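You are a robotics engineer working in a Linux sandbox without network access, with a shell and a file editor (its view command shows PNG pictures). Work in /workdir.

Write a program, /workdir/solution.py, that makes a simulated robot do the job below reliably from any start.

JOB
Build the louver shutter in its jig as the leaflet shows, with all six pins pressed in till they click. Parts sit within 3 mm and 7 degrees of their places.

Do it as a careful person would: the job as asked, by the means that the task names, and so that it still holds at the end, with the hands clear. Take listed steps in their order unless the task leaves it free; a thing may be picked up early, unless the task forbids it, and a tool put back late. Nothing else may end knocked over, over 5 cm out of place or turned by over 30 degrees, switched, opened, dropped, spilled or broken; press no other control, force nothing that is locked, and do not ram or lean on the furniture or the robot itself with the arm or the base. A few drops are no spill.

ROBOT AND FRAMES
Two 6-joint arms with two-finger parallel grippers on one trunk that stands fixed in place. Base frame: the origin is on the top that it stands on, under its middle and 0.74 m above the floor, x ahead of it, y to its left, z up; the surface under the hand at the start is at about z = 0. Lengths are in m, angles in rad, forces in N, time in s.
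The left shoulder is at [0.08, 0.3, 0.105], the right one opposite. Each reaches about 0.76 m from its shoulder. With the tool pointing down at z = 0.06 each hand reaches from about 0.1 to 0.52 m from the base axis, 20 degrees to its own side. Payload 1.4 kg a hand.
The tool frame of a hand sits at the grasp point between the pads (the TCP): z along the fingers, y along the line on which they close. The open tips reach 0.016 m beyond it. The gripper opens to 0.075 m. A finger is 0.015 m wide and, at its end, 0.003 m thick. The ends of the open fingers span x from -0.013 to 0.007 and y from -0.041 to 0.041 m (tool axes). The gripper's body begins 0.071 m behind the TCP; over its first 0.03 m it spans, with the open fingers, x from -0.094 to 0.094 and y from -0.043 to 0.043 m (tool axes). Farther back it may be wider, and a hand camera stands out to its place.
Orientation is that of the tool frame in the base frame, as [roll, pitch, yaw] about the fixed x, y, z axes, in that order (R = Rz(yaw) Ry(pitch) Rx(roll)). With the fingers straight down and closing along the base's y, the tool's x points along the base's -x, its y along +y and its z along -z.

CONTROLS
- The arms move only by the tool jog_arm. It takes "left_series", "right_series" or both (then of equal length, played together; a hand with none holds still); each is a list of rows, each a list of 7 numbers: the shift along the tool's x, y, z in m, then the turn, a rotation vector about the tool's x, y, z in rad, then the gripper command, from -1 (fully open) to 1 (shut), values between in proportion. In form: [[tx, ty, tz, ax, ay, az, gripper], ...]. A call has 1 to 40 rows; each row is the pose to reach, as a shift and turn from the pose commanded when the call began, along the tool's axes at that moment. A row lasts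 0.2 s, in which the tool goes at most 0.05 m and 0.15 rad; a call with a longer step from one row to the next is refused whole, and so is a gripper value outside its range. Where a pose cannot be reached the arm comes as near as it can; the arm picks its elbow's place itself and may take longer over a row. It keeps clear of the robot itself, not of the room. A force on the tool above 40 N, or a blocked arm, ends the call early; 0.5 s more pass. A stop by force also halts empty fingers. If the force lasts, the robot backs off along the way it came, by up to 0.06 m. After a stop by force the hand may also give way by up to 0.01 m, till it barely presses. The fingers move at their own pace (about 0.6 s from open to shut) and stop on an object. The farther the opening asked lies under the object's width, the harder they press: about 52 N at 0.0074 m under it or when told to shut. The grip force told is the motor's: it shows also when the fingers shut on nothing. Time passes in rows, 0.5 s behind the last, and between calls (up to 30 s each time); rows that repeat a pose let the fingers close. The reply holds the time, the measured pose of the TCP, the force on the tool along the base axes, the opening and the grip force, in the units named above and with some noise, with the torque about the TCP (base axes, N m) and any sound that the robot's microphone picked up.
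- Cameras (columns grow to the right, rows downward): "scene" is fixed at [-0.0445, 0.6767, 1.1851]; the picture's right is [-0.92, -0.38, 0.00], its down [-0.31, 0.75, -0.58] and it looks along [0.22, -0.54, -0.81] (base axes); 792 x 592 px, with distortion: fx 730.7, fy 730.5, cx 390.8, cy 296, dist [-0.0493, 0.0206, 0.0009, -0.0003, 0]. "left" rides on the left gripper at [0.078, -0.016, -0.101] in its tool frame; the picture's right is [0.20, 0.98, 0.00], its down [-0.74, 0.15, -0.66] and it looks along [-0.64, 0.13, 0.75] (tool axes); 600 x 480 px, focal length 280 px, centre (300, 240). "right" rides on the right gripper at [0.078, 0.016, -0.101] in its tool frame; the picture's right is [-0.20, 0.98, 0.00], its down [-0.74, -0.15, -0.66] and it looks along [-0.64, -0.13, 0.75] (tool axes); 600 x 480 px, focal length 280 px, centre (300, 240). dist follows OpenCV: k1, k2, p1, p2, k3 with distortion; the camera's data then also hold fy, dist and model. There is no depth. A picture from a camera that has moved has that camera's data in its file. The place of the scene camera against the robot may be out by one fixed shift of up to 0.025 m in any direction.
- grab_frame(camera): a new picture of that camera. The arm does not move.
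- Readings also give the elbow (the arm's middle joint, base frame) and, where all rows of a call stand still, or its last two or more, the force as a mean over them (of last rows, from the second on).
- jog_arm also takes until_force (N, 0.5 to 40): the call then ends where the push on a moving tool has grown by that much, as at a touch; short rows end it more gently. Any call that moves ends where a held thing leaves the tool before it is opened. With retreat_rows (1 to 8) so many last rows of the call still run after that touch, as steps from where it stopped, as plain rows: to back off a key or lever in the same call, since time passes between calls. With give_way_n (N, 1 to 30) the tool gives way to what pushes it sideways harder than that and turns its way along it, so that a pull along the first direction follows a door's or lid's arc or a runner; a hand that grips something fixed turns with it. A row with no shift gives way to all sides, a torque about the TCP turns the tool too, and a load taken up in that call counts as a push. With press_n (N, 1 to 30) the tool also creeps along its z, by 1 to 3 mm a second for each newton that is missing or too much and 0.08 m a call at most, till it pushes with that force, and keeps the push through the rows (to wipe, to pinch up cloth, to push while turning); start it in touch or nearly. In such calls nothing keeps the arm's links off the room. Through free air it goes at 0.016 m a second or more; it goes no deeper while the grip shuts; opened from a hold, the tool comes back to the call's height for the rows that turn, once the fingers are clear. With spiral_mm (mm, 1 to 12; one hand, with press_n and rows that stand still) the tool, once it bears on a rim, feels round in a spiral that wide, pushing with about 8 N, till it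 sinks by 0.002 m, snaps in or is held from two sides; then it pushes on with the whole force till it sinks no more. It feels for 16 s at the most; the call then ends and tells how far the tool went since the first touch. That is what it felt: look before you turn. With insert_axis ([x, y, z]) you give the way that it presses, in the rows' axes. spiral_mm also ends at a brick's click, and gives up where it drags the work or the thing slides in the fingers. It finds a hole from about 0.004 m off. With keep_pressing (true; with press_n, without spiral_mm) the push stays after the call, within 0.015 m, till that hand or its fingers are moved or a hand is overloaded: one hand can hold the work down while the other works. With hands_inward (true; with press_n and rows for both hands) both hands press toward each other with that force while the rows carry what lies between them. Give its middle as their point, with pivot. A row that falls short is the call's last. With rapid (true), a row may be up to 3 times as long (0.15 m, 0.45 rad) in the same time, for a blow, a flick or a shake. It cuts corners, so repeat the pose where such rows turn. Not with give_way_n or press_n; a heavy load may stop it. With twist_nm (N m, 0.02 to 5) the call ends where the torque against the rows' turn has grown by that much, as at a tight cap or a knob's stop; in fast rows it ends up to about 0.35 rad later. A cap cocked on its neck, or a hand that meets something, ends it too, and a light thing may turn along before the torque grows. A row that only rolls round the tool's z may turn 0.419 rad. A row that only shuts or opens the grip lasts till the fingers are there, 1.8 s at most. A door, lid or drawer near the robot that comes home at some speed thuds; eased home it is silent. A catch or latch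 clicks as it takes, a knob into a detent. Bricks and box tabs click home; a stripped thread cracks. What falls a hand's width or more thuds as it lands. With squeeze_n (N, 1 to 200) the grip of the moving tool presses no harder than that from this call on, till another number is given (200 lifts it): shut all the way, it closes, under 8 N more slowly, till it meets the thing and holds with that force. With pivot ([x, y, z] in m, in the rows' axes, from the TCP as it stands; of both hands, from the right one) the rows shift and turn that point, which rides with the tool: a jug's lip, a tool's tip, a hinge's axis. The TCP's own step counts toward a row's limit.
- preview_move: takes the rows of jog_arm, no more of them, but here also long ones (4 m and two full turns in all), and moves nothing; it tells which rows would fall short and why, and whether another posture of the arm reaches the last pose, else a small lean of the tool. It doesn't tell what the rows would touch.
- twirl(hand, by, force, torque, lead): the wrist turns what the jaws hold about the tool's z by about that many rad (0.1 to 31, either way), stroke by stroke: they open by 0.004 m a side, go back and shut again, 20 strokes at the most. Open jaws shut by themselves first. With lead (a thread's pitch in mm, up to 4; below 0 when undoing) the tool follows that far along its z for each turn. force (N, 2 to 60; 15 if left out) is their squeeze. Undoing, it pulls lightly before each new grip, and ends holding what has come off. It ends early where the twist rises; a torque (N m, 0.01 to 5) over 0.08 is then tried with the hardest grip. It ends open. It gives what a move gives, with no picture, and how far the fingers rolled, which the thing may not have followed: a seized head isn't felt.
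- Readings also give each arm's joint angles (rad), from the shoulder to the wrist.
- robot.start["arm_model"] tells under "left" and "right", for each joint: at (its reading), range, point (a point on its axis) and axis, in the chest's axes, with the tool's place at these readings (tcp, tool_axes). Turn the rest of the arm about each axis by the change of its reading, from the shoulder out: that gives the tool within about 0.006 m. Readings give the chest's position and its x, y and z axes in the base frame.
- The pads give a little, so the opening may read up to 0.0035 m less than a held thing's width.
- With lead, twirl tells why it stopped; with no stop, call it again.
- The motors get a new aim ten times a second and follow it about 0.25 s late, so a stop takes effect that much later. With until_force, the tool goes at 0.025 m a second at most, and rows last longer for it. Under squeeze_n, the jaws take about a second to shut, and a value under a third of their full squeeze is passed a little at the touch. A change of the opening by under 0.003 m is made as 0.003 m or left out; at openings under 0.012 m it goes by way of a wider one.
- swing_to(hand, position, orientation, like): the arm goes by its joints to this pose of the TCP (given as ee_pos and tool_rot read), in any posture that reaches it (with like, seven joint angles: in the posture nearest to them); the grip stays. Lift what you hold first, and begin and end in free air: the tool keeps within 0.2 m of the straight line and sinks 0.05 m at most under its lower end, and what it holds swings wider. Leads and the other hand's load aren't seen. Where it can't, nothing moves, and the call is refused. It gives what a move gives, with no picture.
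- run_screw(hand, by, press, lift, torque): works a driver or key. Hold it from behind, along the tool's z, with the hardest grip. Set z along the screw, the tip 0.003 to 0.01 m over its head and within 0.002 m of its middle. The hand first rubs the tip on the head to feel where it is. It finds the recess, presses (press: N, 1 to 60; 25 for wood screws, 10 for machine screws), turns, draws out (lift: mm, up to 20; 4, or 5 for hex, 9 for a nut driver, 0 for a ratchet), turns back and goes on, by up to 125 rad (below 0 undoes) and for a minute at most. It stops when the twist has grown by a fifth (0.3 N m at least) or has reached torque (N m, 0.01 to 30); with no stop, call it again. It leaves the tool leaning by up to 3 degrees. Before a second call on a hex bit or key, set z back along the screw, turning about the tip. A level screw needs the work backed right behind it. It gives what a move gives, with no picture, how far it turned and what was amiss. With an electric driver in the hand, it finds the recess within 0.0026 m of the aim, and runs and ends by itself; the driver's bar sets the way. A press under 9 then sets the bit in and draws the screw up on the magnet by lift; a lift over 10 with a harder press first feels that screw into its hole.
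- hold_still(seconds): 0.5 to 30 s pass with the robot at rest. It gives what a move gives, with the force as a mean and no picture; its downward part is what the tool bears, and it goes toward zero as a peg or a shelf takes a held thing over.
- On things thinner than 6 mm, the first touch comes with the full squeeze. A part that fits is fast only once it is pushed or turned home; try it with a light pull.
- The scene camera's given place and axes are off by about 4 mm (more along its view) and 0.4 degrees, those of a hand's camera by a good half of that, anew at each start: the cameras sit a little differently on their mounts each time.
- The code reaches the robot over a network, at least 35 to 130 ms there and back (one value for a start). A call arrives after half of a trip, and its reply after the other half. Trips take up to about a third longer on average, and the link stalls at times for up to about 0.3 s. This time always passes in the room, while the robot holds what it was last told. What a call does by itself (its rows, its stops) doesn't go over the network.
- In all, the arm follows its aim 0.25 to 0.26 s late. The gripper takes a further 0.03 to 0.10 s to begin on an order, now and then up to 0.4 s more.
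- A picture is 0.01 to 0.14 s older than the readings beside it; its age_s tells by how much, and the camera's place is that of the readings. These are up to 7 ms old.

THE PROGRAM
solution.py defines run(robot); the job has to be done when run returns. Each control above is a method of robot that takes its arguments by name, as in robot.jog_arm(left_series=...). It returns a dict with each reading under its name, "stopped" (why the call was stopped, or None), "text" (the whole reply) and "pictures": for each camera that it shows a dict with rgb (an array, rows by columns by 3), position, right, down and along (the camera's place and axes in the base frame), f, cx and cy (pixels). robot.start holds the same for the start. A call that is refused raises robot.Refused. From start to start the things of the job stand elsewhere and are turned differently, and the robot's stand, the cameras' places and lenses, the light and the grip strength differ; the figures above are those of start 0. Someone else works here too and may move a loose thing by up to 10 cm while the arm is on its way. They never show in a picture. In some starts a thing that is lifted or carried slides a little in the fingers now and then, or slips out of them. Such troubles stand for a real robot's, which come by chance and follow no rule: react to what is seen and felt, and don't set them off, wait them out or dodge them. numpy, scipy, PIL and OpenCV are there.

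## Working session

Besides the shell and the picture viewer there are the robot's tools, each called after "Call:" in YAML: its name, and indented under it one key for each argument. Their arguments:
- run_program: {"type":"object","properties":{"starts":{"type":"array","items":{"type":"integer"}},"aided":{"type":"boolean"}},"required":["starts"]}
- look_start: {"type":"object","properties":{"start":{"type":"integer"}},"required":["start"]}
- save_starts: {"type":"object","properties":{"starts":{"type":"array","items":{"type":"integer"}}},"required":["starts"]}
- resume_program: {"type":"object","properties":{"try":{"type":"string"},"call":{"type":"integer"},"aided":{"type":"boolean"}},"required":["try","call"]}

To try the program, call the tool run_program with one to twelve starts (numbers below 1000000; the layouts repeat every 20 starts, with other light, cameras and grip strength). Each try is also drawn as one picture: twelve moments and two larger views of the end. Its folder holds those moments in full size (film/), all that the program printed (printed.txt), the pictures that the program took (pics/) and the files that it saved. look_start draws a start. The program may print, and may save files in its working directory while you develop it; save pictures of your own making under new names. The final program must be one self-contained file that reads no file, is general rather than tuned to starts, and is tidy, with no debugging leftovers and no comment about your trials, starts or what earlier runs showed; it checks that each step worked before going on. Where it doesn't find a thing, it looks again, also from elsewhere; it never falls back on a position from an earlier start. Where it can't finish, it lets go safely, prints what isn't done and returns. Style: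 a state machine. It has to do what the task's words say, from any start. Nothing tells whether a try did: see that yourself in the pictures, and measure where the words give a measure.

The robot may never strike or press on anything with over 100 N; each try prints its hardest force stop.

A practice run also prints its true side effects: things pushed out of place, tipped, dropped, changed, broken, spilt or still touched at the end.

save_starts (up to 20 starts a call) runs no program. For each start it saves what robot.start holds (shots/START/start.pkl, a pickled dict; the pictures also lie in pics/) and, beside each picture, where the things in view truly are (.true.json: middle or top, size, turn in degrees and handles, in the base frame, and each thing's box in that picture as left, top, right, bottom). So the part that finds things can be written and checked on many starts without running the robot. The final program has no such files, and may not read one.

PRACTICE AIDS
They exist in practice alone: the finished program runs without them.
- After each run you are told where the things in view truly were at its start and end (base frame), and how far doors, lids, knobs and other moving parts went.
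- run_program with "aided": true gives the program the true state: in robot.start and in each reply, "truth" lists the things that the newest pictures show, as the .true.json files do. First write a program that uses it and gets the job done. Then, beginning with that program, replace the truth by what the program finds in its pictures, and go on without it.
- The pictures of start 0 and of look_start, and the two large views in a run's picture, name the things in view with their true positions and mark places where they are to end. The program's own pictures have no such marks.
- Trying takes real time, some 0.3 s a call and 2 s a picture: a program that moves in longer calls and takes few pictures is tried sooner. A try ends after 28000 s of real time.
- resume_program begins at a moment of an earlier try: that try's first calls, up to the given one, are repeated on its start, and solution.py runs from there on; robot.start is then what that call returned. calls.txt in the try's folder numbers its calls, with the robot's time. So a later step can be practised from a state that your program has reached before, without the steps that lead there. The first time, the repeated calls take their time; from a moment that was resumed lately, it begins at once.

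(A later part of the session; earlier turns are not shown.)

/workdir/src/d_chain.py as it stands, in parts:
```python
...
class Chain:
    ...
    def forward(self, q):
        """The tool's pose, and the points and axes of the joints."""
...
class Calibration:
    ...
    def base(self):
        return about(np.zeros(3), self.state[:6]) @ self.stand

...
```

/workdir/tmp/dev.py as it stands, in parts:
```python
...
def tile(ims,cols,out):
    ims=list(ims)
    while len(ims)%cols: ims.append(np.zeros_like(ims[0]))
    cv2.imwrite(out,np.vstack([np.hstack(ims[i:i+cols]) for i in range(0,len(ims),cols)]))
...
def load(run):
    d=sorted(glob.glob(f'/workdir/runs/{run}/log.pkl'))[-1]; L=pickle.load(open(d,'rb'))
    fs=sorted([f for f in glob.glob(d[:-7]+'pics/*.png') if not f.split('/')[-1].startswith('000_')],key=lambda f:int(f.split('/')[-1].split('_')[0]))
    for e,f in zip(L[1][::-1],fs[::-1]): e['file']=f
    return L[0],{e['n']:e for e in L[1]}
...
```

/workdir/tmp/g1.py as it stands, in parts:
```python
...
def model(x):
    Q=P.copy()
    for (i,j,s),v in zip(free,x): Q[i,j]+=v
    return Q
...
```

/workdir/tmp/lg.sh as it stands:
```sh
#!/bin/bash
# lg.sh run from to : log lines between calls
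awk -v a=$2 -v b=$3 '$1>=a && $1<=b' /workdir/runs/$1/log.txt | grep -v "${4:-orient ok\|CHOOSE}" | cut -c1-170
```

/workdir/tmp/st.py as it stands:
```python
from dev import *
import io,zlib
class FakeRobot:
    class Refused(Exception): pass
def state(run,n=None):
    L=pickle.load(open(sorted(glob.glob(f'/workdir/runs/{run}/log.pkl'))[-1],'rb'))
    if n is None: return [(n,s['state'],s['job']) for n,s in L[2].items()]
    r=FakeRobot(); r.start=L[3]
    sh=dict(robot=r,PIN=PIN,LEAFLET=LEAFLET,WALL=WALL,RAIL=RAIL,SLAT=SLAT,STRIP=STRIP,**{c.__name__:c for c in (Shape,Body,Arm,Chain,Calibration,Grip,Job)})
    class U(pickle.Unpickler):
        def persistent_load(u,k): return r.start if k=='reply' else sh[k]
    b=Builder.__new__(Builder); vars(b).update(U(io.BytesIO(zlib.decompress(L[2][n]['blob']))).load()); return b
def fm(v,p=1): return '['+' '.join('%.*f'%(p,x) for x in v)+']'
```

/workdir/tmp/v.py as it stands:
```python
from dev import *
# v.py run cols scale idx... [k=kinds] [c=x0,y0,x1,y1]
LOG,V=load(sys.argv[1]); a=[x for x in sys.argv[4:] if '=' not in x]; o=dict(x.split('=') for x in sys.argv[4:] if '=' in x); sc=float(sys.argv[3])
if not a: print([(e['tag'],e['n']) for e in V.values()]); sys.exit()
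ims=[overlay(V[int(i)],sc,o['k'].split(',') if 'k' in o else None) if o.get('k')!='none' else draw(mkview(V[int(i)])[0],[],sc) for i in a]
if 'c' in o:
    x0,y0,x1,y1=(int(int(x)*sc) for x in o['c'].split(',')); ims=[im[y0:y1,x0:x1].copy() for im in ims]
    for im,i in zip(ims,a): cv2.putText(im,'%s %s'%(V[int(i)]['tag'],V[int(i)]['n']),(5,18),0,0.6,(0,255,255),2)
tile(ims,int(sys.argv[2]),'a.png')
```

View /workdir/tmp/a.png

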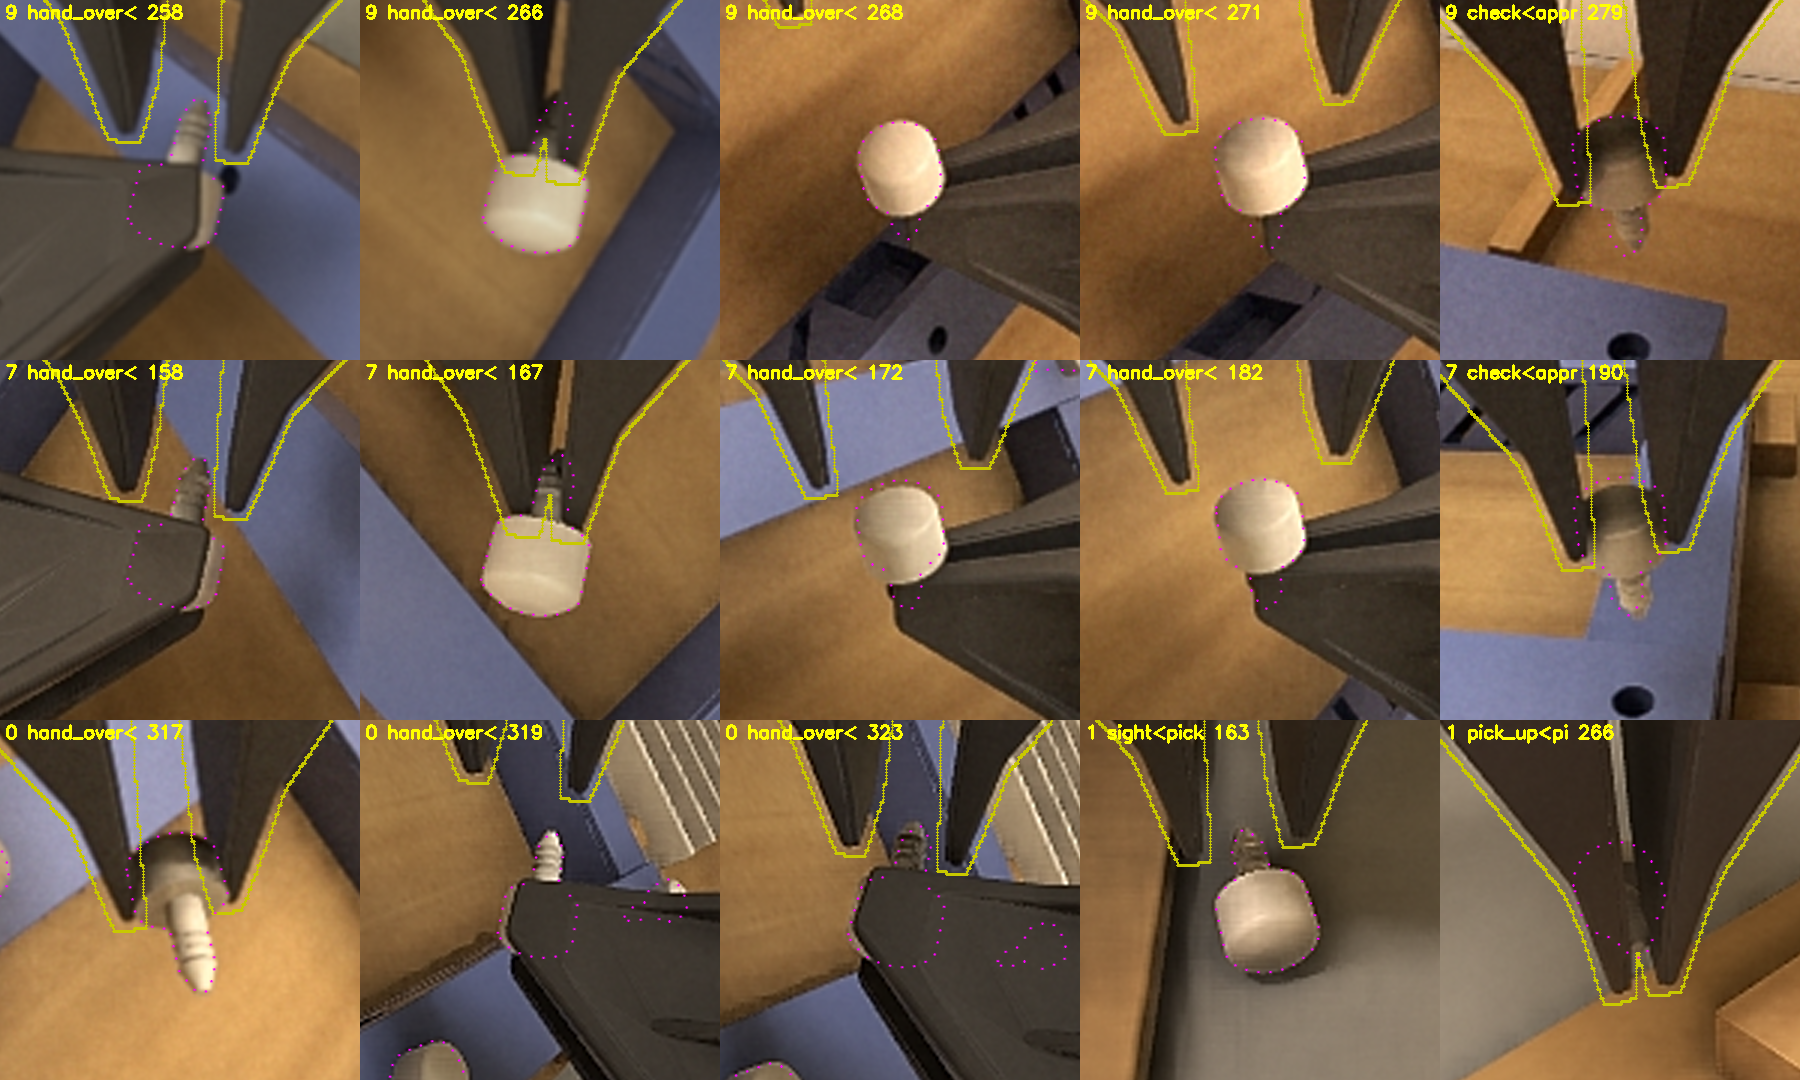

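```bash
cd /workdir; tmp/lg.sh 022_start12 28 175 "orient ok\|CHOOSE\|settle\|ROUTE\|head pan" | cut -c1-150
```

```text
28 FETCH t=44 cpu=4 middle rail 
28   plan left sides 0.28 [162.0 320.0 34.8] [-0.00 -0.20 -0.98]
30       rail at [161.6 319.6 34.1] ok 77 0.78 38 / 75 0.76 38 [-0.4 -0.4 -0.7 -0.3 0.4 -0.2]
31    l pick_up<pick_up<fetch miss [0.5 0.2 -0.0 0.0 0.1 0.2] F [2.5 -0.8 -0.4] 0.048
34       rail held ok 57 0.77 41 / 57 0.77 42 [-0.1 -0.0 0.1 0.0 0.0 0.0]
34 FIT t=58 cpu=5 middle rail 
36       rail held ok 71 0.93 66 / 71 0.95 70 [-0.1 0.1 0.2 0.1 -0.6 0.2]
39       rail held ok 66 0.87 36 / 65 0.86 56 [0.1 0.2 1.7 0.0 1.7 -0.2]
40    l push<rail<fit<fit miss [2.5 -0.5 1.0 0.1 -0.6 0.0] F [-1.9 3.4 -2.3] 0.027
41    l push<rail<fit<fit miss [1.8 -0.7 -1.1 0.2 -0.7 0.1] F [2.8 -3.4 0.3] 0.027
42    l push<rail<fit<fit miss [-0.7 -0.4 0.4 -0.1 0.0 -0.2] F [2.1 -1.8 1.7] 0.027
44 CHECK t=92 cpu=5 middle rail 
45       rail at [0.2 -0.4 26.8] ok 73 0.86 51 / 73 0.85 62 [0.1 -0.1 -1.1 -1.6 -0.1 -0.0]
45 JUDGE t=92 cpu=5 middle rail 
45   OFF middle rail [0.1 -0.1 -1.1 -1.6 -0.1 -0.0] [0.6 -0.5]
45 FETCH t=92 cpu=6 slat 1 
45   plan left sides 0.12 [0.0 250.0 27.5] [0.10 0.00 -1.00]
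47       slat at [-0.5 249.9 27.5] ok 88 0.94 81 / 88 0.94 81 [-0.5 -0.1 0.0 -0.1 -0.0 0.1]
48    l pick_up<pick_up<fetch miss [-0.9 0.6 -0.3 0.4 0.0 0.2] F [-1.5 0.4 1.1] 0.022
51       slat held ok 58 0.91 53 / 57 0.90 55 [-0.3 -0.1 -0.4 0.1 -0.8 -0.0]
52    l pick_up<fetch miss [0.0 0.0 -0.7 0.1 0.2 0.5] F [-1.1 0.7 -0.6] 0.004
53 RECOVER t=109 cpu=6 slat 1 a slat is not where it was
55 SEARCH t=111 cpu=6 slat 1 
59   FOUND slat [4.8 236.3 27.5] [0 -127 -127] doubt 0.0
59 FETCH t=125 cpu=11 slat 1 
59   plan left top 1.00 [4.8 236.3 27.5] [-0.00 0.00 -1.00]
61       slat at [5.1 236.2 26.0] ok 137 0.98 144 / 137 0.98 143 [0.3 -0.1 -1.5 4.7 -1.2 -0.3]
63       slat at [4.6 236.7 24.6] ok 131 0.91 97 / 133 0.92 101 [-0.5 0.5 -1.4 2.5 -0.9 -0.3]
64    l pick_up<pick_up<fetch miss [0.3 0.2 -0.4 -0.1 0.1 0.0] F [-0.9 0.8 0.0] 0.0428
67       slat held ok 62 0.67 5 / 60 0.72 32 [-0.0 0.0 -0.9 -0.0 0.6 -0.0]
67 FIT t=143 cpu=12 slat 1 
69       slat held ok 51 0.77 23 / 50 0.76 24 [-0.2 -0.2 0.0 0.0 0.2 -0.1]
72       slat held ok 57 0.80 30 / 54 0.89 43 [0.2 0.0 -0.0 -0.0 -0.3 0.1]
73    l push<slat<fit<fit miss [4.7 -0.9 0.7 -0.2 -1.3 0.2] F [2.2 1.2 0.1] 0.0296
74    l push<slat<fit<fit miss [4.6 -5.3 5.4 -2.2 -2.3 -1.0] F [0.5 1.1 3.9] 0.0296
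75       slat held ok 53 0.90 49 / 55 0.92 51 [0.1 0.1 0.4 -0.0 -0.1 0.0]
76 RECOVER t=169 cpu=12 slat 1 the slat does not enter its grooves
78 FIT t=171 cpu=12 slat 1 
80       slat held ok 52 0.85 39 / 54 0.86 41 [-0.1 -0.0 -0.0 0.0 0.1 -0.0]
83       slat held ok 57 0.88 45 / 58 0.88 43 [-0.0 0.1 0.1 -0.0 -0.1 0.0]
84    l push<slat<fit<fit miss [5.4 -0.9 1.2 -0.3 -1.5 0.3] F [2.4 -0.1 -1.3] 0.0296
85    l push<slat<fit<fit miss [4.9 -1.8 1.7 -0.7 -1.5 -0.0] F [4.8 1.7 2.4] 0.0296
86       slat held ok 53 0.91 50 / 54 0.92 49 [-0.0 0.0 0.1 -0.0 0.0 0.0]
88    TEXT ['stopped in row 6 (left hand): the held thing left the tool; the commanded pose is now the measured one']
89 CHECK t=197 cpu=13 slat 1 
91       slat at [0.1 137.0 27.4] FAILED 1 0.03 -32 / 0 0.00 -inf [0.0 0.0 0.0 0.0 0.0 0.0]
93       slat at [-0.5 136.9 27.4] FAILED 12 0.16 -55 / 17 0.23 -50 [0.0 0.0 0.0 0.0 0.0 0.0]
95       slat at [-0.7 136.7 27.4] FAILED 11 0.12 -72 / 19 0.20 -60 [0.0 0.0 0.0 0.0 0.0 0.0]
95 RECOVER t=208 cpu=14 slat 1 a slat is not where it was
97 SEARCH t=210 cpu=14 slat 1 
102   FOUND slat [-7.6 102.7 31.0] [44 107 117] doubt 0.0
102 JUDGE t=227 cpu=18 slat 1 
102   OFF slat 1 [-7.1 -21.4 26.6 31.0 136.3 64.0] [71.7 53.0]
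102 RECOVER t=227 cpu=18 slat 1 the slat 1 is not in its seat
104 FETCH t=231 cpu=18 slat 1 
104   plan left top 1.48 [-7.6 102.7 31.0] [0.09 -0.03 -1.00]
107       slat at [-8.9 103.2 32.3] ok 84 0.99 99 / 84 0.99 99 [-1.3 0.5 1.2 1.6 -1.1 -0.5]
109       slat at [-7.6 102.8 30.7] ok 116 0.90 87 / 89 0.91 93 [1.3 -0.4 -1.6 2.6 -2.1 -0.9]
110    l pick_up<pick_up<fetch miss [0.1 -0.2 0.5 -0.1 0.1 0.1] F [1.2 -2.3 1.8] 0.0426
113       slat held ok 63 0.75 23 / 61 0.72 23 [-1.1 -0.2 0.6 -0.0 -0.1 -0.3]
113 FIT t=255 cpu=19 slat 1 
115       slat held ok 48 0.75 26 / 48 0.74 28 [0.0 -0.1 0.2 0.0 0.0 -0.1]
117       slat held ok 48 0.73 16 / 48 0.73 13 [0.0 0.0 0.1 0.0 -0.0 0.0]
118    l push<slat<fit<fit miss [5.0 -0.7 1.1 -0.1 -1.3 0.3] F [2.5 0.5 2.9] 0.0296
119    l push<slat<fit<fit miss [4.7 -0.9 2.1 -0.3 -1.5 0.2] F [1.4 0.4 -0.2] 0.0296
120       slat held ok 45 0.83 32 / 45 0.83 41 [-0.7 0.1 0.3 0.0 0.5 0.1]
122    TEXT ['stopped in row 6 (left hand): the held thing left the tool; the commanded pose is now the measured one']
123 CHECK t=280 cpu=20 slat 1 
125    l check orient FAILED 78 0.32 [0.0 0.0 0.0 0.0 0.0 0.0]
125       frame at [-0.4 1.4 0.0] FAILED 102 0.41 -67 [0.0 0.0 0.0 0.0 0.0 0.0]
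125       slat at [-0.3 138.3 27.0] ok 32 1.00 32 / 32 1.00 32 [-0.0 1.1 -0.4 -0.2 0.1 0.2]
125 JUDGE t=281 cpu=20 slat 1 
125   OFF slat 1 [-0.0 0.5 -1.1 -0.2 0.3 0.1] [0.6 -0.7]
125 FETCH t=281 cpu=20 slat 5 
125   plan left sides 0.00 [0.0 290.0 27.5] [0.00 0.00 -1.00]
127    l sight<pick_up<pick_up<fetch< orient FAILED 204 0.52 [0.0 0.0 0.0 0.0 0.0 0.0]
127       slat at [-0.2 292.2 27.5] ok 103 0.95 95 / 104 0.95 99 [-0.2 2.2 -0.0 0.3 0.0 0.2]
128    l pick_up<pick_up<fetch miss [0.6 0.0 -0.4 0.0 0.1 0.2] F [-0.5 0.6 0.5] 0.0224
131    l pick_up<pick_up<fetch orient FAILED 214 0.52 [0.0 0.0 0.0 0.0 0.0 0.0]
131       slat held ok 59 0.98 72 / 60 1.00 73 [0.2 -0.1 0.1 0.1 -0.6 -0.1]
132    l pick_up<fetch miss [-0.1 0.4 -0.4 0.0 0.2 -0.1] F [-3.4 0.7 -1.3] 0.004
133 RECOVER t=299 cpu=21 slat 5 a slat is not where it was
135 SEARCH t=301 cpu=21 slat 5 
137    l search orient FAILED 177 0.46 [0.0 0.0 0.0 0.0 0.0 0.0]
137    l search orient FAILED 213 0.54 [0.0 0.0 0.0 0.0 0.0 0.0]
139   FOUND slat [2.4 305.6 38.9] [-1 71 -163] doubt 0.0
139 FETCH t=308 cpu=25 slat 5 
139   plan right sides 0.00 [2.4 305.6 38.9] [-0.02 0.73 -0.68]
142    r sight<pick_up<pick_up<fetch< orient FAILED 70 0.50 [0.0 0.0 0.0 0.0 0.0 0.0]
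142       slat at [2.4 305.6 38.9] FAILED 31 0.42 -14 / 13 0.25 -34 [0.0 0.0 0.0 0.0 0.0 0.0]
142       slat at [2.4 305.6 38.9] FAILED 34 0.54 1 [0.0 0.0 0.0 0.0 0.0 0.0]
142 RECOVER t=322 cpu=26 slat 5 a slat is not where it was
145 SEARCH t=326 cpu=26 slat 5 
150   FOUND slat [6.1 305.9 38.5] [46 1 2] doubt 0.0
150 FETCH t=345 cpu=30 slat 5 
150   plan right sides 0.40 [6.1 305.9 38.5] [-0.02 0.72 -0.69]
153       slat at [6.1 305.9 38.5] FAILED 31 0.44 -9 / 19 0.30 -32 [0.0 0.0 0.0 0.0 0.0 0.0]
153       slat at [5.9 296.7 35.5] ok 93 0.82 38 [-0.3 -9.2 -3.0 39.7 1.1 -0.2]
153 RECOVER t=358 cpu=30 slat 5 the slat lies otherwise than planned for
156 FETCH t=362 cpu=30 slat 5 
156   plan left top 1.00 [5.9 296.7 35.5] [0.01 -0.07 -1.00]
159       slat at [2.2 302.6 27.1] ok 128 0.96 133 / 126 0.95 109 [-3.7 5.9 -8.4 4.3 0.1 0.4]
159 RECOVER t=372 cpu=31 slat 5 the slat lies otherwise than planned for
161 FETCH t=374 cpu=31 slat 5 
161   plan left sides 0.12 [0.0 330.0 27.5] [0.10 0.00 -1.00]
163       slat at [-0.5 330.1 27.6] ok 103 0.96 95 / 103 0.96 96 [-0.5 0.1 0.1 0.1 -0.1 -0.0]
164    l pick_up<pick_up<fetch miss [0.1 -0.2 -0.3 -0.1 0.1 0.1] F [0.3 -0.6 0.2] 0.022
167       slat held ok 59 0.91 57 / 60 0.92 62 [-0.4 0.1 0.6 -0.2 -0.7 -0.1]
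167 HAND_OVER t=385 cpu=32 slat 5 
167   plan sides 0.00 [-33.4 73.9 189.0] [0.02 1.00 -0.02]
169    l hand_over<hand_over orient FAILED 149 0.31 [0.0 0.0 0.0 0.0 0.0 0.0]
169       slat held ok 41 0.62 9 / 45 0.68 25 [0.7 -0.1 0.0 0.1 0.2 0.0]
171       slat at [-32.6 75.7 189.9] ok 77 0.94 66 / 85 0.99 96 [-1.3 2.5 6.7 0.1 -0.5 -0.7]
```

```bash
cd /workdir; tmp/lg.sh 022_start15 84 150 "orient ok\|CHOOSE\|settle\|ROUTE\|head pan" | cut -c1-130; echo; tmp/lg.sh 022_start14 50 300 "orient ok\|CHOOSE\|settle\|ROUTE\|head pan\|held ok\| miss" | cut -c1-130
```

```text
84    r pick_up<fetch miss [-0.4 -0.2 -0.6 -0.1 -0.1 0.3] F [-1.2 -0.2 -0.5] 0.004
85 RECOVER t=179 cpu=12 slat 9 a slat is not where it was
87 SEARCH t=181 cpu=12 slat 9 
91   FOUND slat [3.4 -287.4 35.7] [-1 5 -3] doubt 0.0
91 FETCH t=188 cpu=16 slat 9 
91   plan right sides 0.12 [3.4 -287.4 35.7] [0.01 -0.01 -1.00]
93       slat at [3.5 -286.9 36.8] ok 95 0.98 100 / 95 0.98 101 [0.1 0.6 1.1 0.2 -0.0 0.1]
94    r pick_up<pick_up<fetch miss [-0.4 -0.6 -0.1 -0.2 0.1 0.3] F [-2.9 -1.9 -0.7] 0.0216
97       slat held ok 57 0.90 44 / 57 0.90 42 [-0.7 0.1 1.3 0.1 -0.1 0.1]
97 FIT t=202 cpu=16 slat 9 
99       slat held ok 31 0.65 18 / 41 0.84 30 [1.4 -0.3 3.9 0.3 -0.9 -0.1]
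101       slat held ok 44 0.90 31 / 45 0.90 44 [-2.3 -0.2 2.8 0.2 1.3 -0.0]
102    r push<slat<fit<fit miss [0.5 0.5 1.6 0.5 0.2 -0.1] F [-2.9 -0.8 -0.2] 0.004
103    r push<slat<fit<fit miss [0.2 2.0 2.8 1.0 0.6 -0.3] F [-1.8 -1.1 1.5] 0.004
104       slat held ok 45 0.96 50 / 42 0.98 46 [2.2 -0.0 0.2 0.0 -0.0 0.0]
105    r push<slat<fit<fit miss [-5.1 1.3 6.4 2.0 1.6 0.6] F [-3.0 -7.9 9.4] 0.004
107 CHECK t=231 cpu=17 slat 9 
109       slat at [0.5 -106.4 27.4] FAILED 4 0.07 -51 / 30 0.48 -13 [0.0 0.0 0.0 0.0 0.0 0.0]
111       slat at [-0.4 -107.0 27.4] FAILED 7 0.08 -78 / 41 0.48 -4 [0.0 0.0 0.0 0.0 0.0 0.0]
113       slat at [-0.7 -106.9 27.4] FAILED 6 0.07 -77 / 35 0.43 -10 [0.0 0.0 0.0 0.0 0.0 0.0]
113 RECOVER t=241 cpu=18 slat 9 a slat is not where it was
115 SEARCH t=243 cpu=18 slat 9 
119   FOUND slat [-9.0 -111.9 31.2] [1 -114 -114] doubt 0.0
119 JUDGE t=251 cpu=21 slat 9 
119   OFF slat 9 [-8.2 -0.9 6.2 -8.8 -149.9 -62.2] [16.4 37.2]
119 RECOVER t=251 cpu=21 slat 9 the slat 9 is not in its seat
121 FETCH t=255 cpu=22 slat 9 
121   plan left top 1.12 [-9.0 -111.9 31.2] [-0.12 -0.00 -0.99]
124       slat at [-9.6 -112.3 29.3] ok 137 0.97 138 / 137 0.96 139 [-0.6 -0.4 -1.8 -6.0 -0.6 1.1]
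127       slat at [-9.3 -112.0 29.8] ok 96 0.94 96 / 97 0.95 97 [0.2 0.2 0.5 -1.2 -0.2 0.1]
128    l pick_up<pick_up<fetch miss [0.3 -0.6 0.2 -0.1 0.0 -0.0] F [-0.8 1.4 -0.7] 0.0431
131       slat held ok 65 0.76 58 / 72 0.84 58 [0.2 -0.2 0.8 0.0 1.0 0.1]
131 FIT t=282 cpu=23 slat 9 
133       slat held ok 65 0.93 63 / 66 0.94 69 [0.0 0.2 0.7 -0.0 -0.7 0.2]
135       slat held ok 66 0.94 73 / 66 0.94 73 [0.0 0.1 0.2 0.0 -0.2 0.0]
136    l push<slat<fit<fit miss [3.9 -1.2 1.4 -0.3 -0.9 0.2] F [-1.9 2.8 0.0] 0.0297
137    l push<slat<fit<fit miss [3.5 -2.5 2.6 -0.8 -1.0 0.2] F [-1.6 2.7 0.4] 0.0297
138       slat held ok 61 0.94 63 / 60 0.92 63 [0.0 -0.1 0.0 0.0 -0.3 -0.0]
139    l push<slat<fit<fit miss [1.1 -7.7 8.5 -2.8 0.0 -0.4] F [-1.2 -2.5 2.3] 0.0297
140 RECOVER t=314 cpu=24 slat 9 the slat does not go in
142 FIT t=316 cpu=24 slat 9 
144       slat held ok 67 0.94 73 / 67 0.94 73 [0.0 0.1 0.7 -0.0 -1.7 0.0]
146       slat held ok 66 0.93 64 / 66 0.93 65 [0.0 -0.0 -0.0 0.0 -0.1 0.0]
147    l push<slat<fit<fit miss [4.1 -1.6 0.9 -0.5 -1.0 0.3] F [5.7 -0.8 1.0] 0.0295
148    l push<slat<fit<fit miss [4.1 -5.1 5.5 -1.9 -1.6 -0.7] F [0.2 0.6 3.9] 0.0295
149       slat held ok 62 0.93 58 / 62 0.93 58 [0.0 -0.0 0.1 0.0 -0.2 0.0]
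150 RECOVER t=336 cpu=24 slat 9 the slat does not enter its grooves

52 RECOVER t=103 cpu=6 slat 1 a slat is not where it was
54 SEARCH t=105 cpu=6 slat 1 
58   FOUND slat [4.6 236.1 27.1] [-0 132 122] doubt 0.0
58 FETCH t=116 cpu=10 slat 1 
58   plan left top 1.00 [4.6 236.1 27.1] [0.01 -0.07 -1.00]
60       slat at [4.6 236.3 26.8] ok 100 1.00 136 / 100 1.00 136 [-0.0 0.2 -0.3 2.8 -0.4 -0.1]
62       slat at [4.5 236.3 26.8] ok 100 1.00 134 / 100 1.00 134 [-0.0 0.0 -0.0 0.8 0.0 -0.0]
66 FIT t=135 cpu=11 slat 1 
76 CHECK t=162 cpu=12 slat 1 
78 RECOVER t=166 cpu=12 slat 1 the arm was stopped on its way
80 CHECK t=168 cpu=12 slat 1 
82       slat at [-0.8 125.4 37.3] ok 13 0.25 -30 / 61 0.95 64 [0.2 -11.2 9.9 2.2 -5.0 -8.3]
82 JUDGE t=170 cpu=12 slat 1 
82   OFF slat 1 [0.1 -0.9 14.9 2.2 -9.4 -2.4] [4.8 27.6]
82 RECOVER t=170 cpu=12 slat 1 the slat 1 is not in its seat
84 FETCH t=172 cpu=12 slat 1 
84   plan right sides 0.00 [-0.8 125.4 37.3] [0.16 0.72 -0.67]
87       slat at [-0.9 126.5 37.8] ok 52 0.98 51 / 52 0.98 50 [-0.1 1.1 0.5 -1.8 -0.9 1.4]
91 FIT t=190 cpu=13 slat 1 
104 CHECK t=226 cpu=14 slat 1 
106       slat at [-0.6 138.1 27.9] ok 59 1.00 59 / 58 1.00 58 [-0.0 0.9 0.5 1.0 0.0 -0.1]
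106 JUDGE t=229 cpu=14 slat 1 
106   OFF slat 1 [0.0 1.0 -0.2 1.0 -0.0 -0.1] [1.3 -0.1]
106 FETCH t=229 cpu=14 slat 5 
106   plan left sides 0.00 [0.0 290.0 27.5] [0.00 0.00 -1.00]
109       slat at [-0.4 290.4 27.5] ok 99 0.95 94 / 100 0.97 98 [-0.4 0.4 0.0 0.0 -0.0 0.1]
115 RECOVER t=251 cpu=15 slat 5 a slat is not where it was
117 SEARCH t=253 cpu=15 slat 5 
119 SEARCH t=256 cpu=17 slat 5 
123   FOUND slat [2.1 302.8 28.1] [1 -127 -127] doubt 0.0
123 FETCH t=269 cpu=21 slat 5 
123   plan left sides 0.00 [0.0 330.0 27.5] [0.00 0.00 -1.00]
125       slat at [-0.4 330.2 27.6] ok 106 0.97 104 / 106 0.97 107 [-0.4 0.2 0.1 0.1 -0.1 0.1]
129 HAND_OVER t=284 cpu=22 slat 5 
129   plan sides 0.28 [-72.1 -60.7 218.8] [0.04 0.99 -0.13]
131    l hand_over<hand_over orient FAILED 0 0.00 [0.0 0.0 0.0 0.0 0.0 0.0]
131    l hand_over<hand_over orient FAILED 0 0.00 [0.0 0.0 0.0 0.0 0.0 0.0]
133    r hand_over<hand_over orient FAILED 0 0.00 [0.0 0.0 0.0 0.0 0.0 0.0]
133    r hand_over<hand_over orient FAILED 0 0.00 [0.0 0.0 0.0 0.0 0.0 0.0]
133       slat at [-70.7 -59.6 217.1] ok 56 0.89 51 / 56 0.89 51 [-0.5 0.0 0.1 0.0 0.1 0.0]
136       slat at [-70.3 -60.3 216.7] ok 75 0.88 61 / 75 0.88 65 [0.4 -0.7 -0.4 0.3 -0.1 0.0]
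142 FIT t=322 cpu=22 slat 5 
153 CHECK t=354 cpu=23 slat 5 
155       slat at [-0.5 39.3 27.6] ok 53 1.00 53 / 52 1.00 52 [-0.0 0.3 0.2 0.0 0.0 -0.1]
155 JUDGE t=356 cpu=23 slat 5 
155   OFF slat 5 [0.0 0.4 -0.1 0.0 -0.1 -0.1] [0.4 -0.0]
155 FETCH t=356 cpu=23 strip 1 
155   plan left sides 0.48 [147.0 0.0 27.4] [-0.00 -0.30 -0.96]
158       strip at [146.6 0.6 27.4] ok 122 0.93 111 / 122 0.93 111 [-0.4 0.6 0.0 -0.1 -0.1 -0.0]
160       strip at [146.9 0.2 27.1] ok 123 0.95 110 / 130 1.00 123 [0.3 -0.4 -0.3 -0.1 -0.8 -0.0]
166 RECOVER t=385 cpu=24 strip 1 a strip is not where it was
168 SEARCH t=387 cpu=24 strip 1 
172   FOUND strip [155.8 20.2 27.1] [-1 -1 94] doubt 0.0
172 FETCH t=401 cpu=33 strip 1 
172   plan left sides 0.28 [155.8 20.2 27.1] [0.03 -0.20 -0.98]
174       strip at [156.0 19.6 26.2] ok 124 0.93 113 / 134 1.00 136 [0.2 -0.6 -1.0 -0.3 -0.8 -0.1]
178       strip at [156.3 19.8 26.3] ok 126 0.95 105 / 132 0.99 123 [0.3 0.1 0.1 0.1 -2.0 0.0]
182 HAND_OVER t=428 cpu=34 strip 1 
182   plan sides 0.32 [-12.1 -17.8 193.5] [-0.03 1.00 0.03]
186       strip at [-12.3 -18.5 191.6] ok 68 0.84 52 / 68 0.84 55 [-0.7 0.1 0.4 -0.4 -0.1 -0.2]
189       strip at [-15.3 -15.6 192.7] ok 98 0.85 67 / 106 0.95 93 [-3.0 2.9 1.1 -0.4 0.3 -0.6]
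195 FIT t=470 cpu=35 strip 1 
203 CHECK t=494 cpu=36 strip 1 
204       strip at [-84.3 0.6 44.6] ok 133 0.98 121 / 135 1.00 131 [-1.1 -0.5 0.4 -0.0 -0.7 0.0]
204 JUDGE t=494 cpu=36 strip 1 
204   OFF strip 1 [-0.5 1.1 0.4 -0.7 0.0 0.0] [1.2 0.7]
204 FINISH t=494 cpu=36 strip 1 
```

```bash
cd /workdir/tmp; export OMP_NUM_THREADS=1; rm a.png; python v.py 022_start15 3 1.0 93 97 99 101 104 109 k=slat,frame
```

```text
(no output)
```

View /workdir/tmp/a.png

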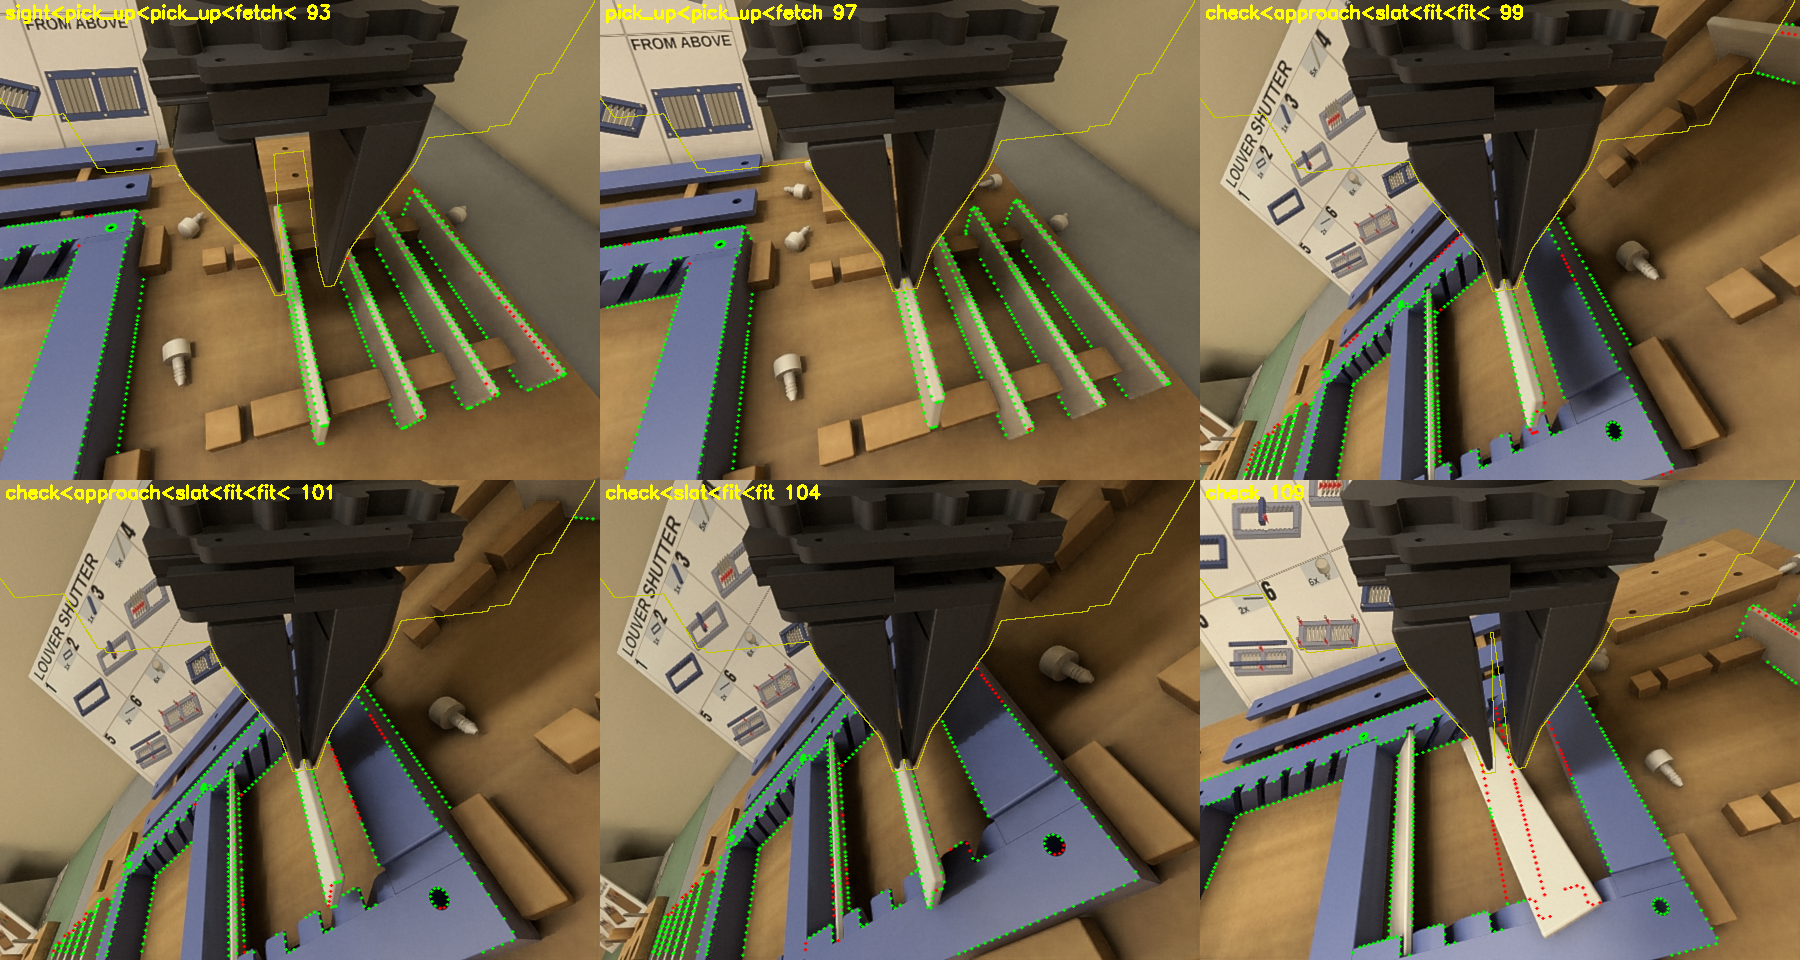

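```bash
cd /workdir/tmp; export OMP_NUM_THREADS=1; cat > zz.py <<'EOF'
from dev import *
# zz.py cols x0,y0,x1,y1 scale run:calls...  raw crops
x0,y0,x1,y1=map(int,sys.argv[2].split(',')); sc=float(sys.argv[3]); ims=[]
for a in sys.argv[4:]:
    run,ns=a.split(':'); L,V=load(run if '_' in run else '022_start'+run)
    for n in ns.split(','):
        e=V[int(n)]; im=cv2.resize(cv2.imread(e['file'])[::-1,::-1][y0:y1,x0:x1],None,fx=sc,fy=sc,interpolation=cv2.INTER_CUBIC)
        cv2.putText(im,'%s %s'%(run[-2:],n),(5,18),0,0.6,(0,255,255),2); ims.append(im)
tile(ims,int(sys.argv[1]),'a.png')
EOF
rm a.png; python zz.py 7 285,250,350,440 4 15:97,99,101,104 8:89,91,96; cd ..; grep -h "slat held ok" runs/02[0-2]_*/log.txt | wc -l; grep "slat held ok" runs/02[12]_*/log.txt | tr -d '[]' | awk '{n=NF; if ($(n-3)^2>5 || $(n-5)^2>5) print}' | cut -c6-130
```

```text
243
021_start2/log.txt:140       slat held ok 34 0.87 27 / 40 1.00 42 -2.1 -0.1 4.1 0.3 -3.4 -0.0
021_start5/log.txt:85       slat held ok 27 0.47 12 / 44 0.73 33 -0.9 0.1 4.6 -0.3 -0.4 0.0
021_start5/log.txt:98       slat held ok 30 0.77 20 / 38 0.95 36 -1.3 -0.1 4.4 0.3 -3.2 -0.0
021_start5/log.txt:141       slat held ok 38 0.97 32 / 40 1.00 45 -1.0 -0.1 4.2 0.2 -2.5 -0.0
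021_start6/log.txt:76       slat held ok 40 0.91 25 / 42 0.89 47 -1.0 0.1 5.5 -0.2 3.0 -0.1
021_start6/log.txt:95       slat held ok 28 0.76 23 / 38 1.00 39 -1.2 -0.1 4.2 0.3 -2.2 0.0
021_start6/log.txt:133       slat held ok 33 0.85 26 / 40 1.00 39 -1.8 -0.1 4.2 0.3 -4.5 0.0
021_start8/log.txt:141       slat held ok 35 0.90 29 / 40 1.00 43 -1.4 -0.1 4.1 0.3 -3.2 -0.0
022_start12/log.txt:192       slat held ok 34 0.83 28 / 40 1.00 48 -1.0 -0.2 4.5 0.3 -0.6 0.1
022_start14/log.txt:91       slat held ok 28 0.67 11 / 39 0.97 44 -2.3 -0.2 2.5 0.3 -5.3 0.0
022_start14/log.txt:147       slat held ok 28 0.76 26 / 38 1.00 41 -0.9 -0.2 2.8 0.3 -3.1 0.0
022_start15/log.txt:67       slat held ok 37 0.79 22 / 43 0.90 42 -0.6 -0.2 4.1 0.3 0.1 -0.1
022_start15/log.txt:99       slat held ok 31 0.65 18 / 41 0.84 30 1.4 -0.3 3.9 0.3 -0.9 -0.1
022_start15/log.txt:101       slat held ok 44 0.90 31 / 45 0.90 44 -2.3 -0.2 2.8 0.2 1.3 -0.0
022_start2/log.txt:113       slat held ok 28 0.76 18 / 37 1.00 37 0.3 -0.2 3.8 0.3 -3.9 0.0
022_start8/log.txt:91       slat held ok 37 0.88 39 / 44 1.00 55 -0.9 -0.3 5.0 0.4 -0.3 -0.0
```

View /workdir/tmp/a.png

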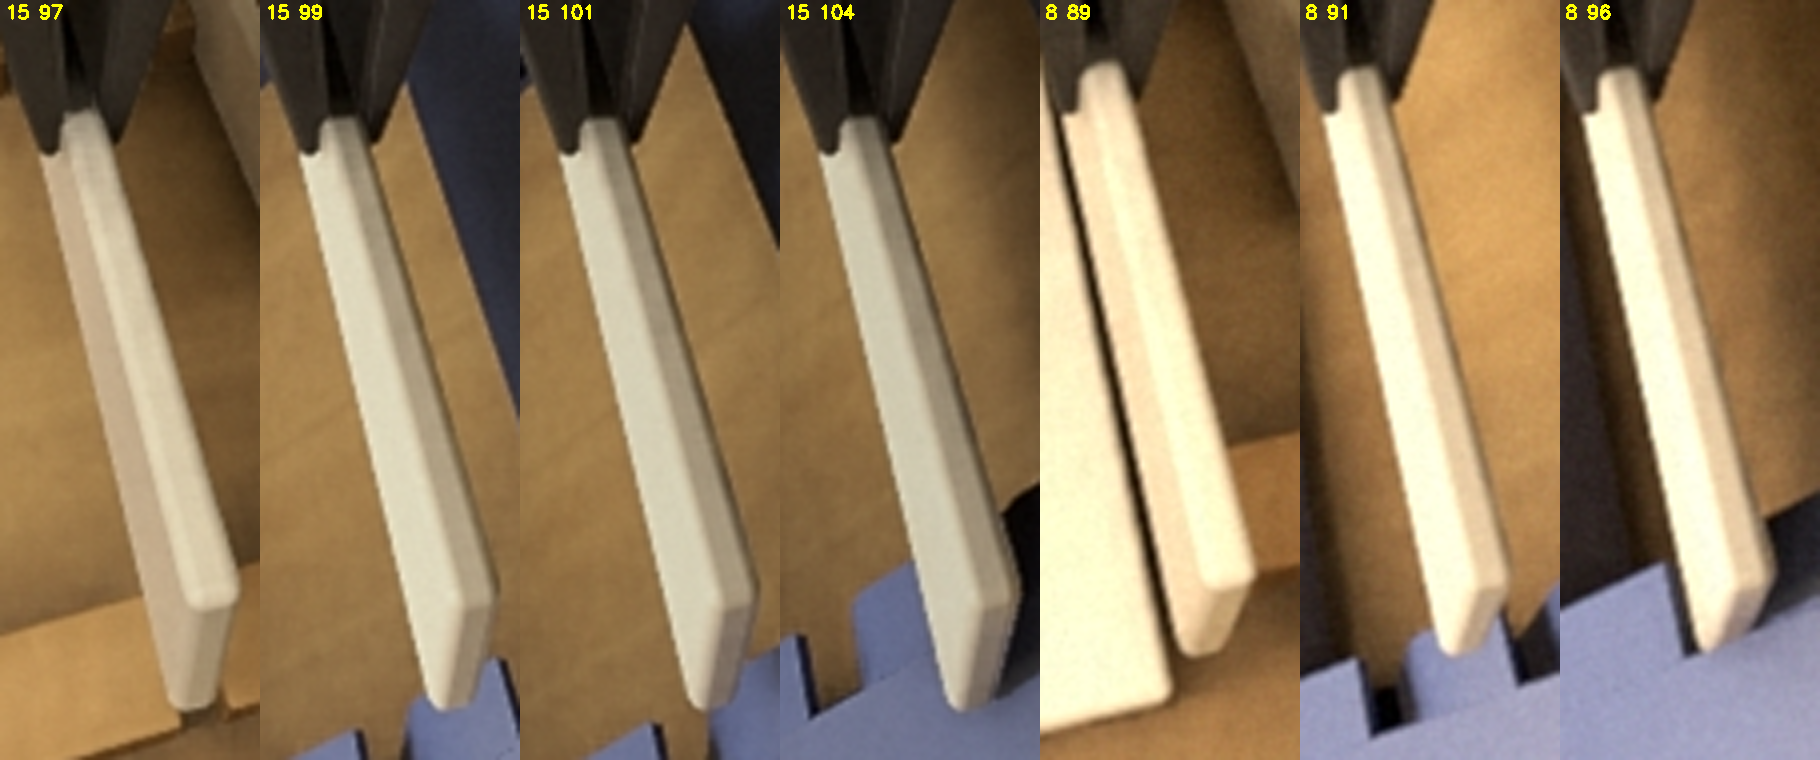

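```bash
cd /workdir; for f in runs/021_*/log.txt runs/022_*/log.txt; do grep "push<slat\|OFF slat\|does not" $f | grep -v "0.029" | sed 's/ *[lr] push<slat<fit<fit miss//; s/ F .*//' | tr '\n' ' ' | sed 's/\(OFF slat [0-9]* \[[^]]*\]\) \(\[[^]]*\]\)/ => \2\n/g' ; done | cut -c1-200 | grep -v RECOVER
```

```text
102 [4.6 2.1 0.3 0.5 -1.2 -0.5] 103 [4.7 1.5 0.9 0.3 -0.9 -0.7] 105 [-0.1 0.0 0.4 -0.1 0.1 0.0] 109    => [1.4 -0.0]
 143 [4.9 1.9 1.0 0.4 -1.2 -0.1] 144 [4.3 1.9 0.7 0.3 -1.1 -0.3] 146 [-1.1 0.3 1.0 0.3 -0.0 0.2] 150    => [1.6 -0.0]
 101 [5.4 1.4 0.5 0.4 -1.2 -0.7] 102 [5.1 1.3 0.6 0.1 -1.1 -0.9] 104 [-0.5 -0.3 1.2 0.1 -0.0 0.3] 108    => [1.3 -0.1]
 144 [4.8 1.6 0.3 0.2 -1.2 -0.4] 145 [4.5 1.5 0.0 0.2 -1.0 -0.5] 147 [-0.1 -0.2 1.0 0.0 0.1 0.0] 151    => [1.0 -0.0]
 93 [3.9 2.1 0.6 0.5 -0.8 -0.6] 94 [3.9 1.9 -0.1 0.5 -0.9 -0.9] 96 [-0.4 0.6 0.4 0.2 -0.2 -0.2] 100    => [0.8 0.1]
 138 [5.0 1.6 0.3 0.4 -1.1 -0.4] 139 [4.6 2.0 0.0 0.3 -1.1 -0.5] 141 [-1.0 0.2 1.0 0.1 0.2 0.2] 145    => [0.9 -0.0]
 100 [4.4 2.0 1.0 0.5 -1.3 -0.2] 101 [4.2 1.9 0.2 0.2 -1.0 -0.7] 103 [0.1 0.3 0.4 0.2 0.1 0.2] 107    => [1.2 -0.1]
 144 [5.3 1.6 0.6 0.7 -1.5 -0.2] 145 [5.1 1.8 -0.1 0.5 -1.0 -0.5] 147 [0.2 -0.1 0.9 0.2 -0.0 -0.1] 151    => [1.1 0.0]
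 140 [4.3 1.3 1.1 0.5 -1.1 -0.2] 141 [5.0 1.0 0.2 0.0 -1.1 -0.8] 143 [0.2 -0.7 1.1 0.1 0.1 0.1] 147    => [1.1 -0.0]
 125    => [0.6 -0.7]
 99 [5.0 1.3 0.0 0.3 -1.0 -0.4] 100 [4.6 1.1 0.1 0.3 -0.8 -0.8] 102 [0.8 -0.1 -0.0 0.2 -0.1 0.0] 106    => [1.3 -0.1]
 148 [4.9 1.7 0.3 0.7 -1.3 -0.3] 149 [4.8 1.7 -0.5 0.4 -1.0 -0.6] 151 [1.3 -0.3 -0.3 0.1 -0.1 -0.3] 155    => [0.4 -0.0]
 70 [5.3 0.4 1.3 0.1 -1.3 -0.7] 71 [5.0 0.8 0.4 0.0 -1.1 -0.9] 73 [0.3 0.3 -0.1 0.0 -0.1 -0.1] 77    => [1.4 -0.1]
 102 [0.5 0.5 1.6 0.5 0.2 -0.1] 103 [0.2 2.0 2.8 1.0 0.6 -0.3] 105 [-5.1 1.3 6.4 2.0 1.6 0.6] 119    => [16.4 37.2]
 111 [4.7 1.4 1.5 0.3 -1.4 -0.1] 112 [4.3 1.9 1.8 0.9 -1.8 0.3] 114 [-1.4 -0.4 0.7 -0.0 0.2 0.1] 118    => [1.5 -0.1]
```

```bash
cd /workdir/tmp; export OMP_NUM_THREADS=1; python - <<'EOF'
from st import *
L,V=load('022_start5')
for c in L:
    if c[0]=='call' and 364<=c[1]<=370: print(c[1],c[4]['t'],c[4]['right_ee_pos'],c[4]['right_joint angles'],c[4]['right_elbow'],c[4]['right_wrist_force'], c[4]['left_ee_pos'])
b=state('022_start5',364); a=b.arms[1]
q=np.array([c for c in L if c[1]==365][0][4]['right_joint angles'])[[0,1,3,4,5,6]]
T,p,ax=a.chain.forward(q); print(p, a.model.base[:3,3])
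EOF
ls ../runs/022_start5/film | head -20; cat ../shots/5/pics/*scene*.true.json | python -c "
import json,sys
d=json.load(sys.stdin); d=d if isinstance(d,list) else d['things']
print([(x['name'],x.get('centre'),x.get('size')) for x in d if not any(k in x['name'] for k in ('pin','slat','strip'))])"
```

```text
365 846.0 [0.3254, -0.3784, 0.0776] [-0.625, 0.23, 0.0, 1.88, 1.168, 1.183, 0.787] [0.1249, -0.3472, 0.3621] [-3.2, 5.6, 0.6] [0.263, 0.4803, 0.1409]
367 847.2 [0.3255, -0.3782, 0.0777] [-0.625, 0.232, 0.0, 1.878, 1.171, 1.183, 0.789] [0.1262, -0.3468, 0.3622] [-2.6, 6.8, 1.5] [0.263, 0.4803, 0.1409]
368 848.3 [0.3255, -0.3782, 0.0777] [-0.625, 0.232, 0.0, 1.878, 1.171, 1.183, 0.789] [0.1262, -0.3468, 0.3622] [-2.9, 4.8, 1.6] [0.263, 0.4803, 0.1409]
369 849.9 [0.3229, -0.376, 0.0956] [-0.623, 0.215, 0.0, 1.831, 1.251, 1.183, 0.791] [0.1221, -0.3453, 0.3629] [0.2, 2.4, -3.3] [0.263, 0.4803, 0.1409]
370 857.5 [0.3396, -0.3349, 0.1084] [0.175, 0.229, 0.0, 1.733, 1.367, 1.843, -1.126] [0.1391, -0.2859, 0.3621] [-1.6, -0.5, -2.0] [0.263, 0.4803, 0.1409]
[[ 0.06  -0.3    0.064]
 [ 0.076 -0.312  0.105]
 [ 0.125 -0.347  0.362]
 [ 0.32  -0.488  0.288]
 [ 0.344 -0.505  0.209]
 [ 0.316 -0.469  0.182]] [-0.291 -0.047 -0.003]
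00_0s.png
01_39s.png
02_65s.png
03_106s.png
04_171s.png
05_220s.png
06_311s.png
07_390s.png
08_547s.png
09_759s.png
10_846s.png
11_962s.png
[('middle rail', [0.446, 0.365, 0.035], [0.028, 0.152, 0.026])]
```

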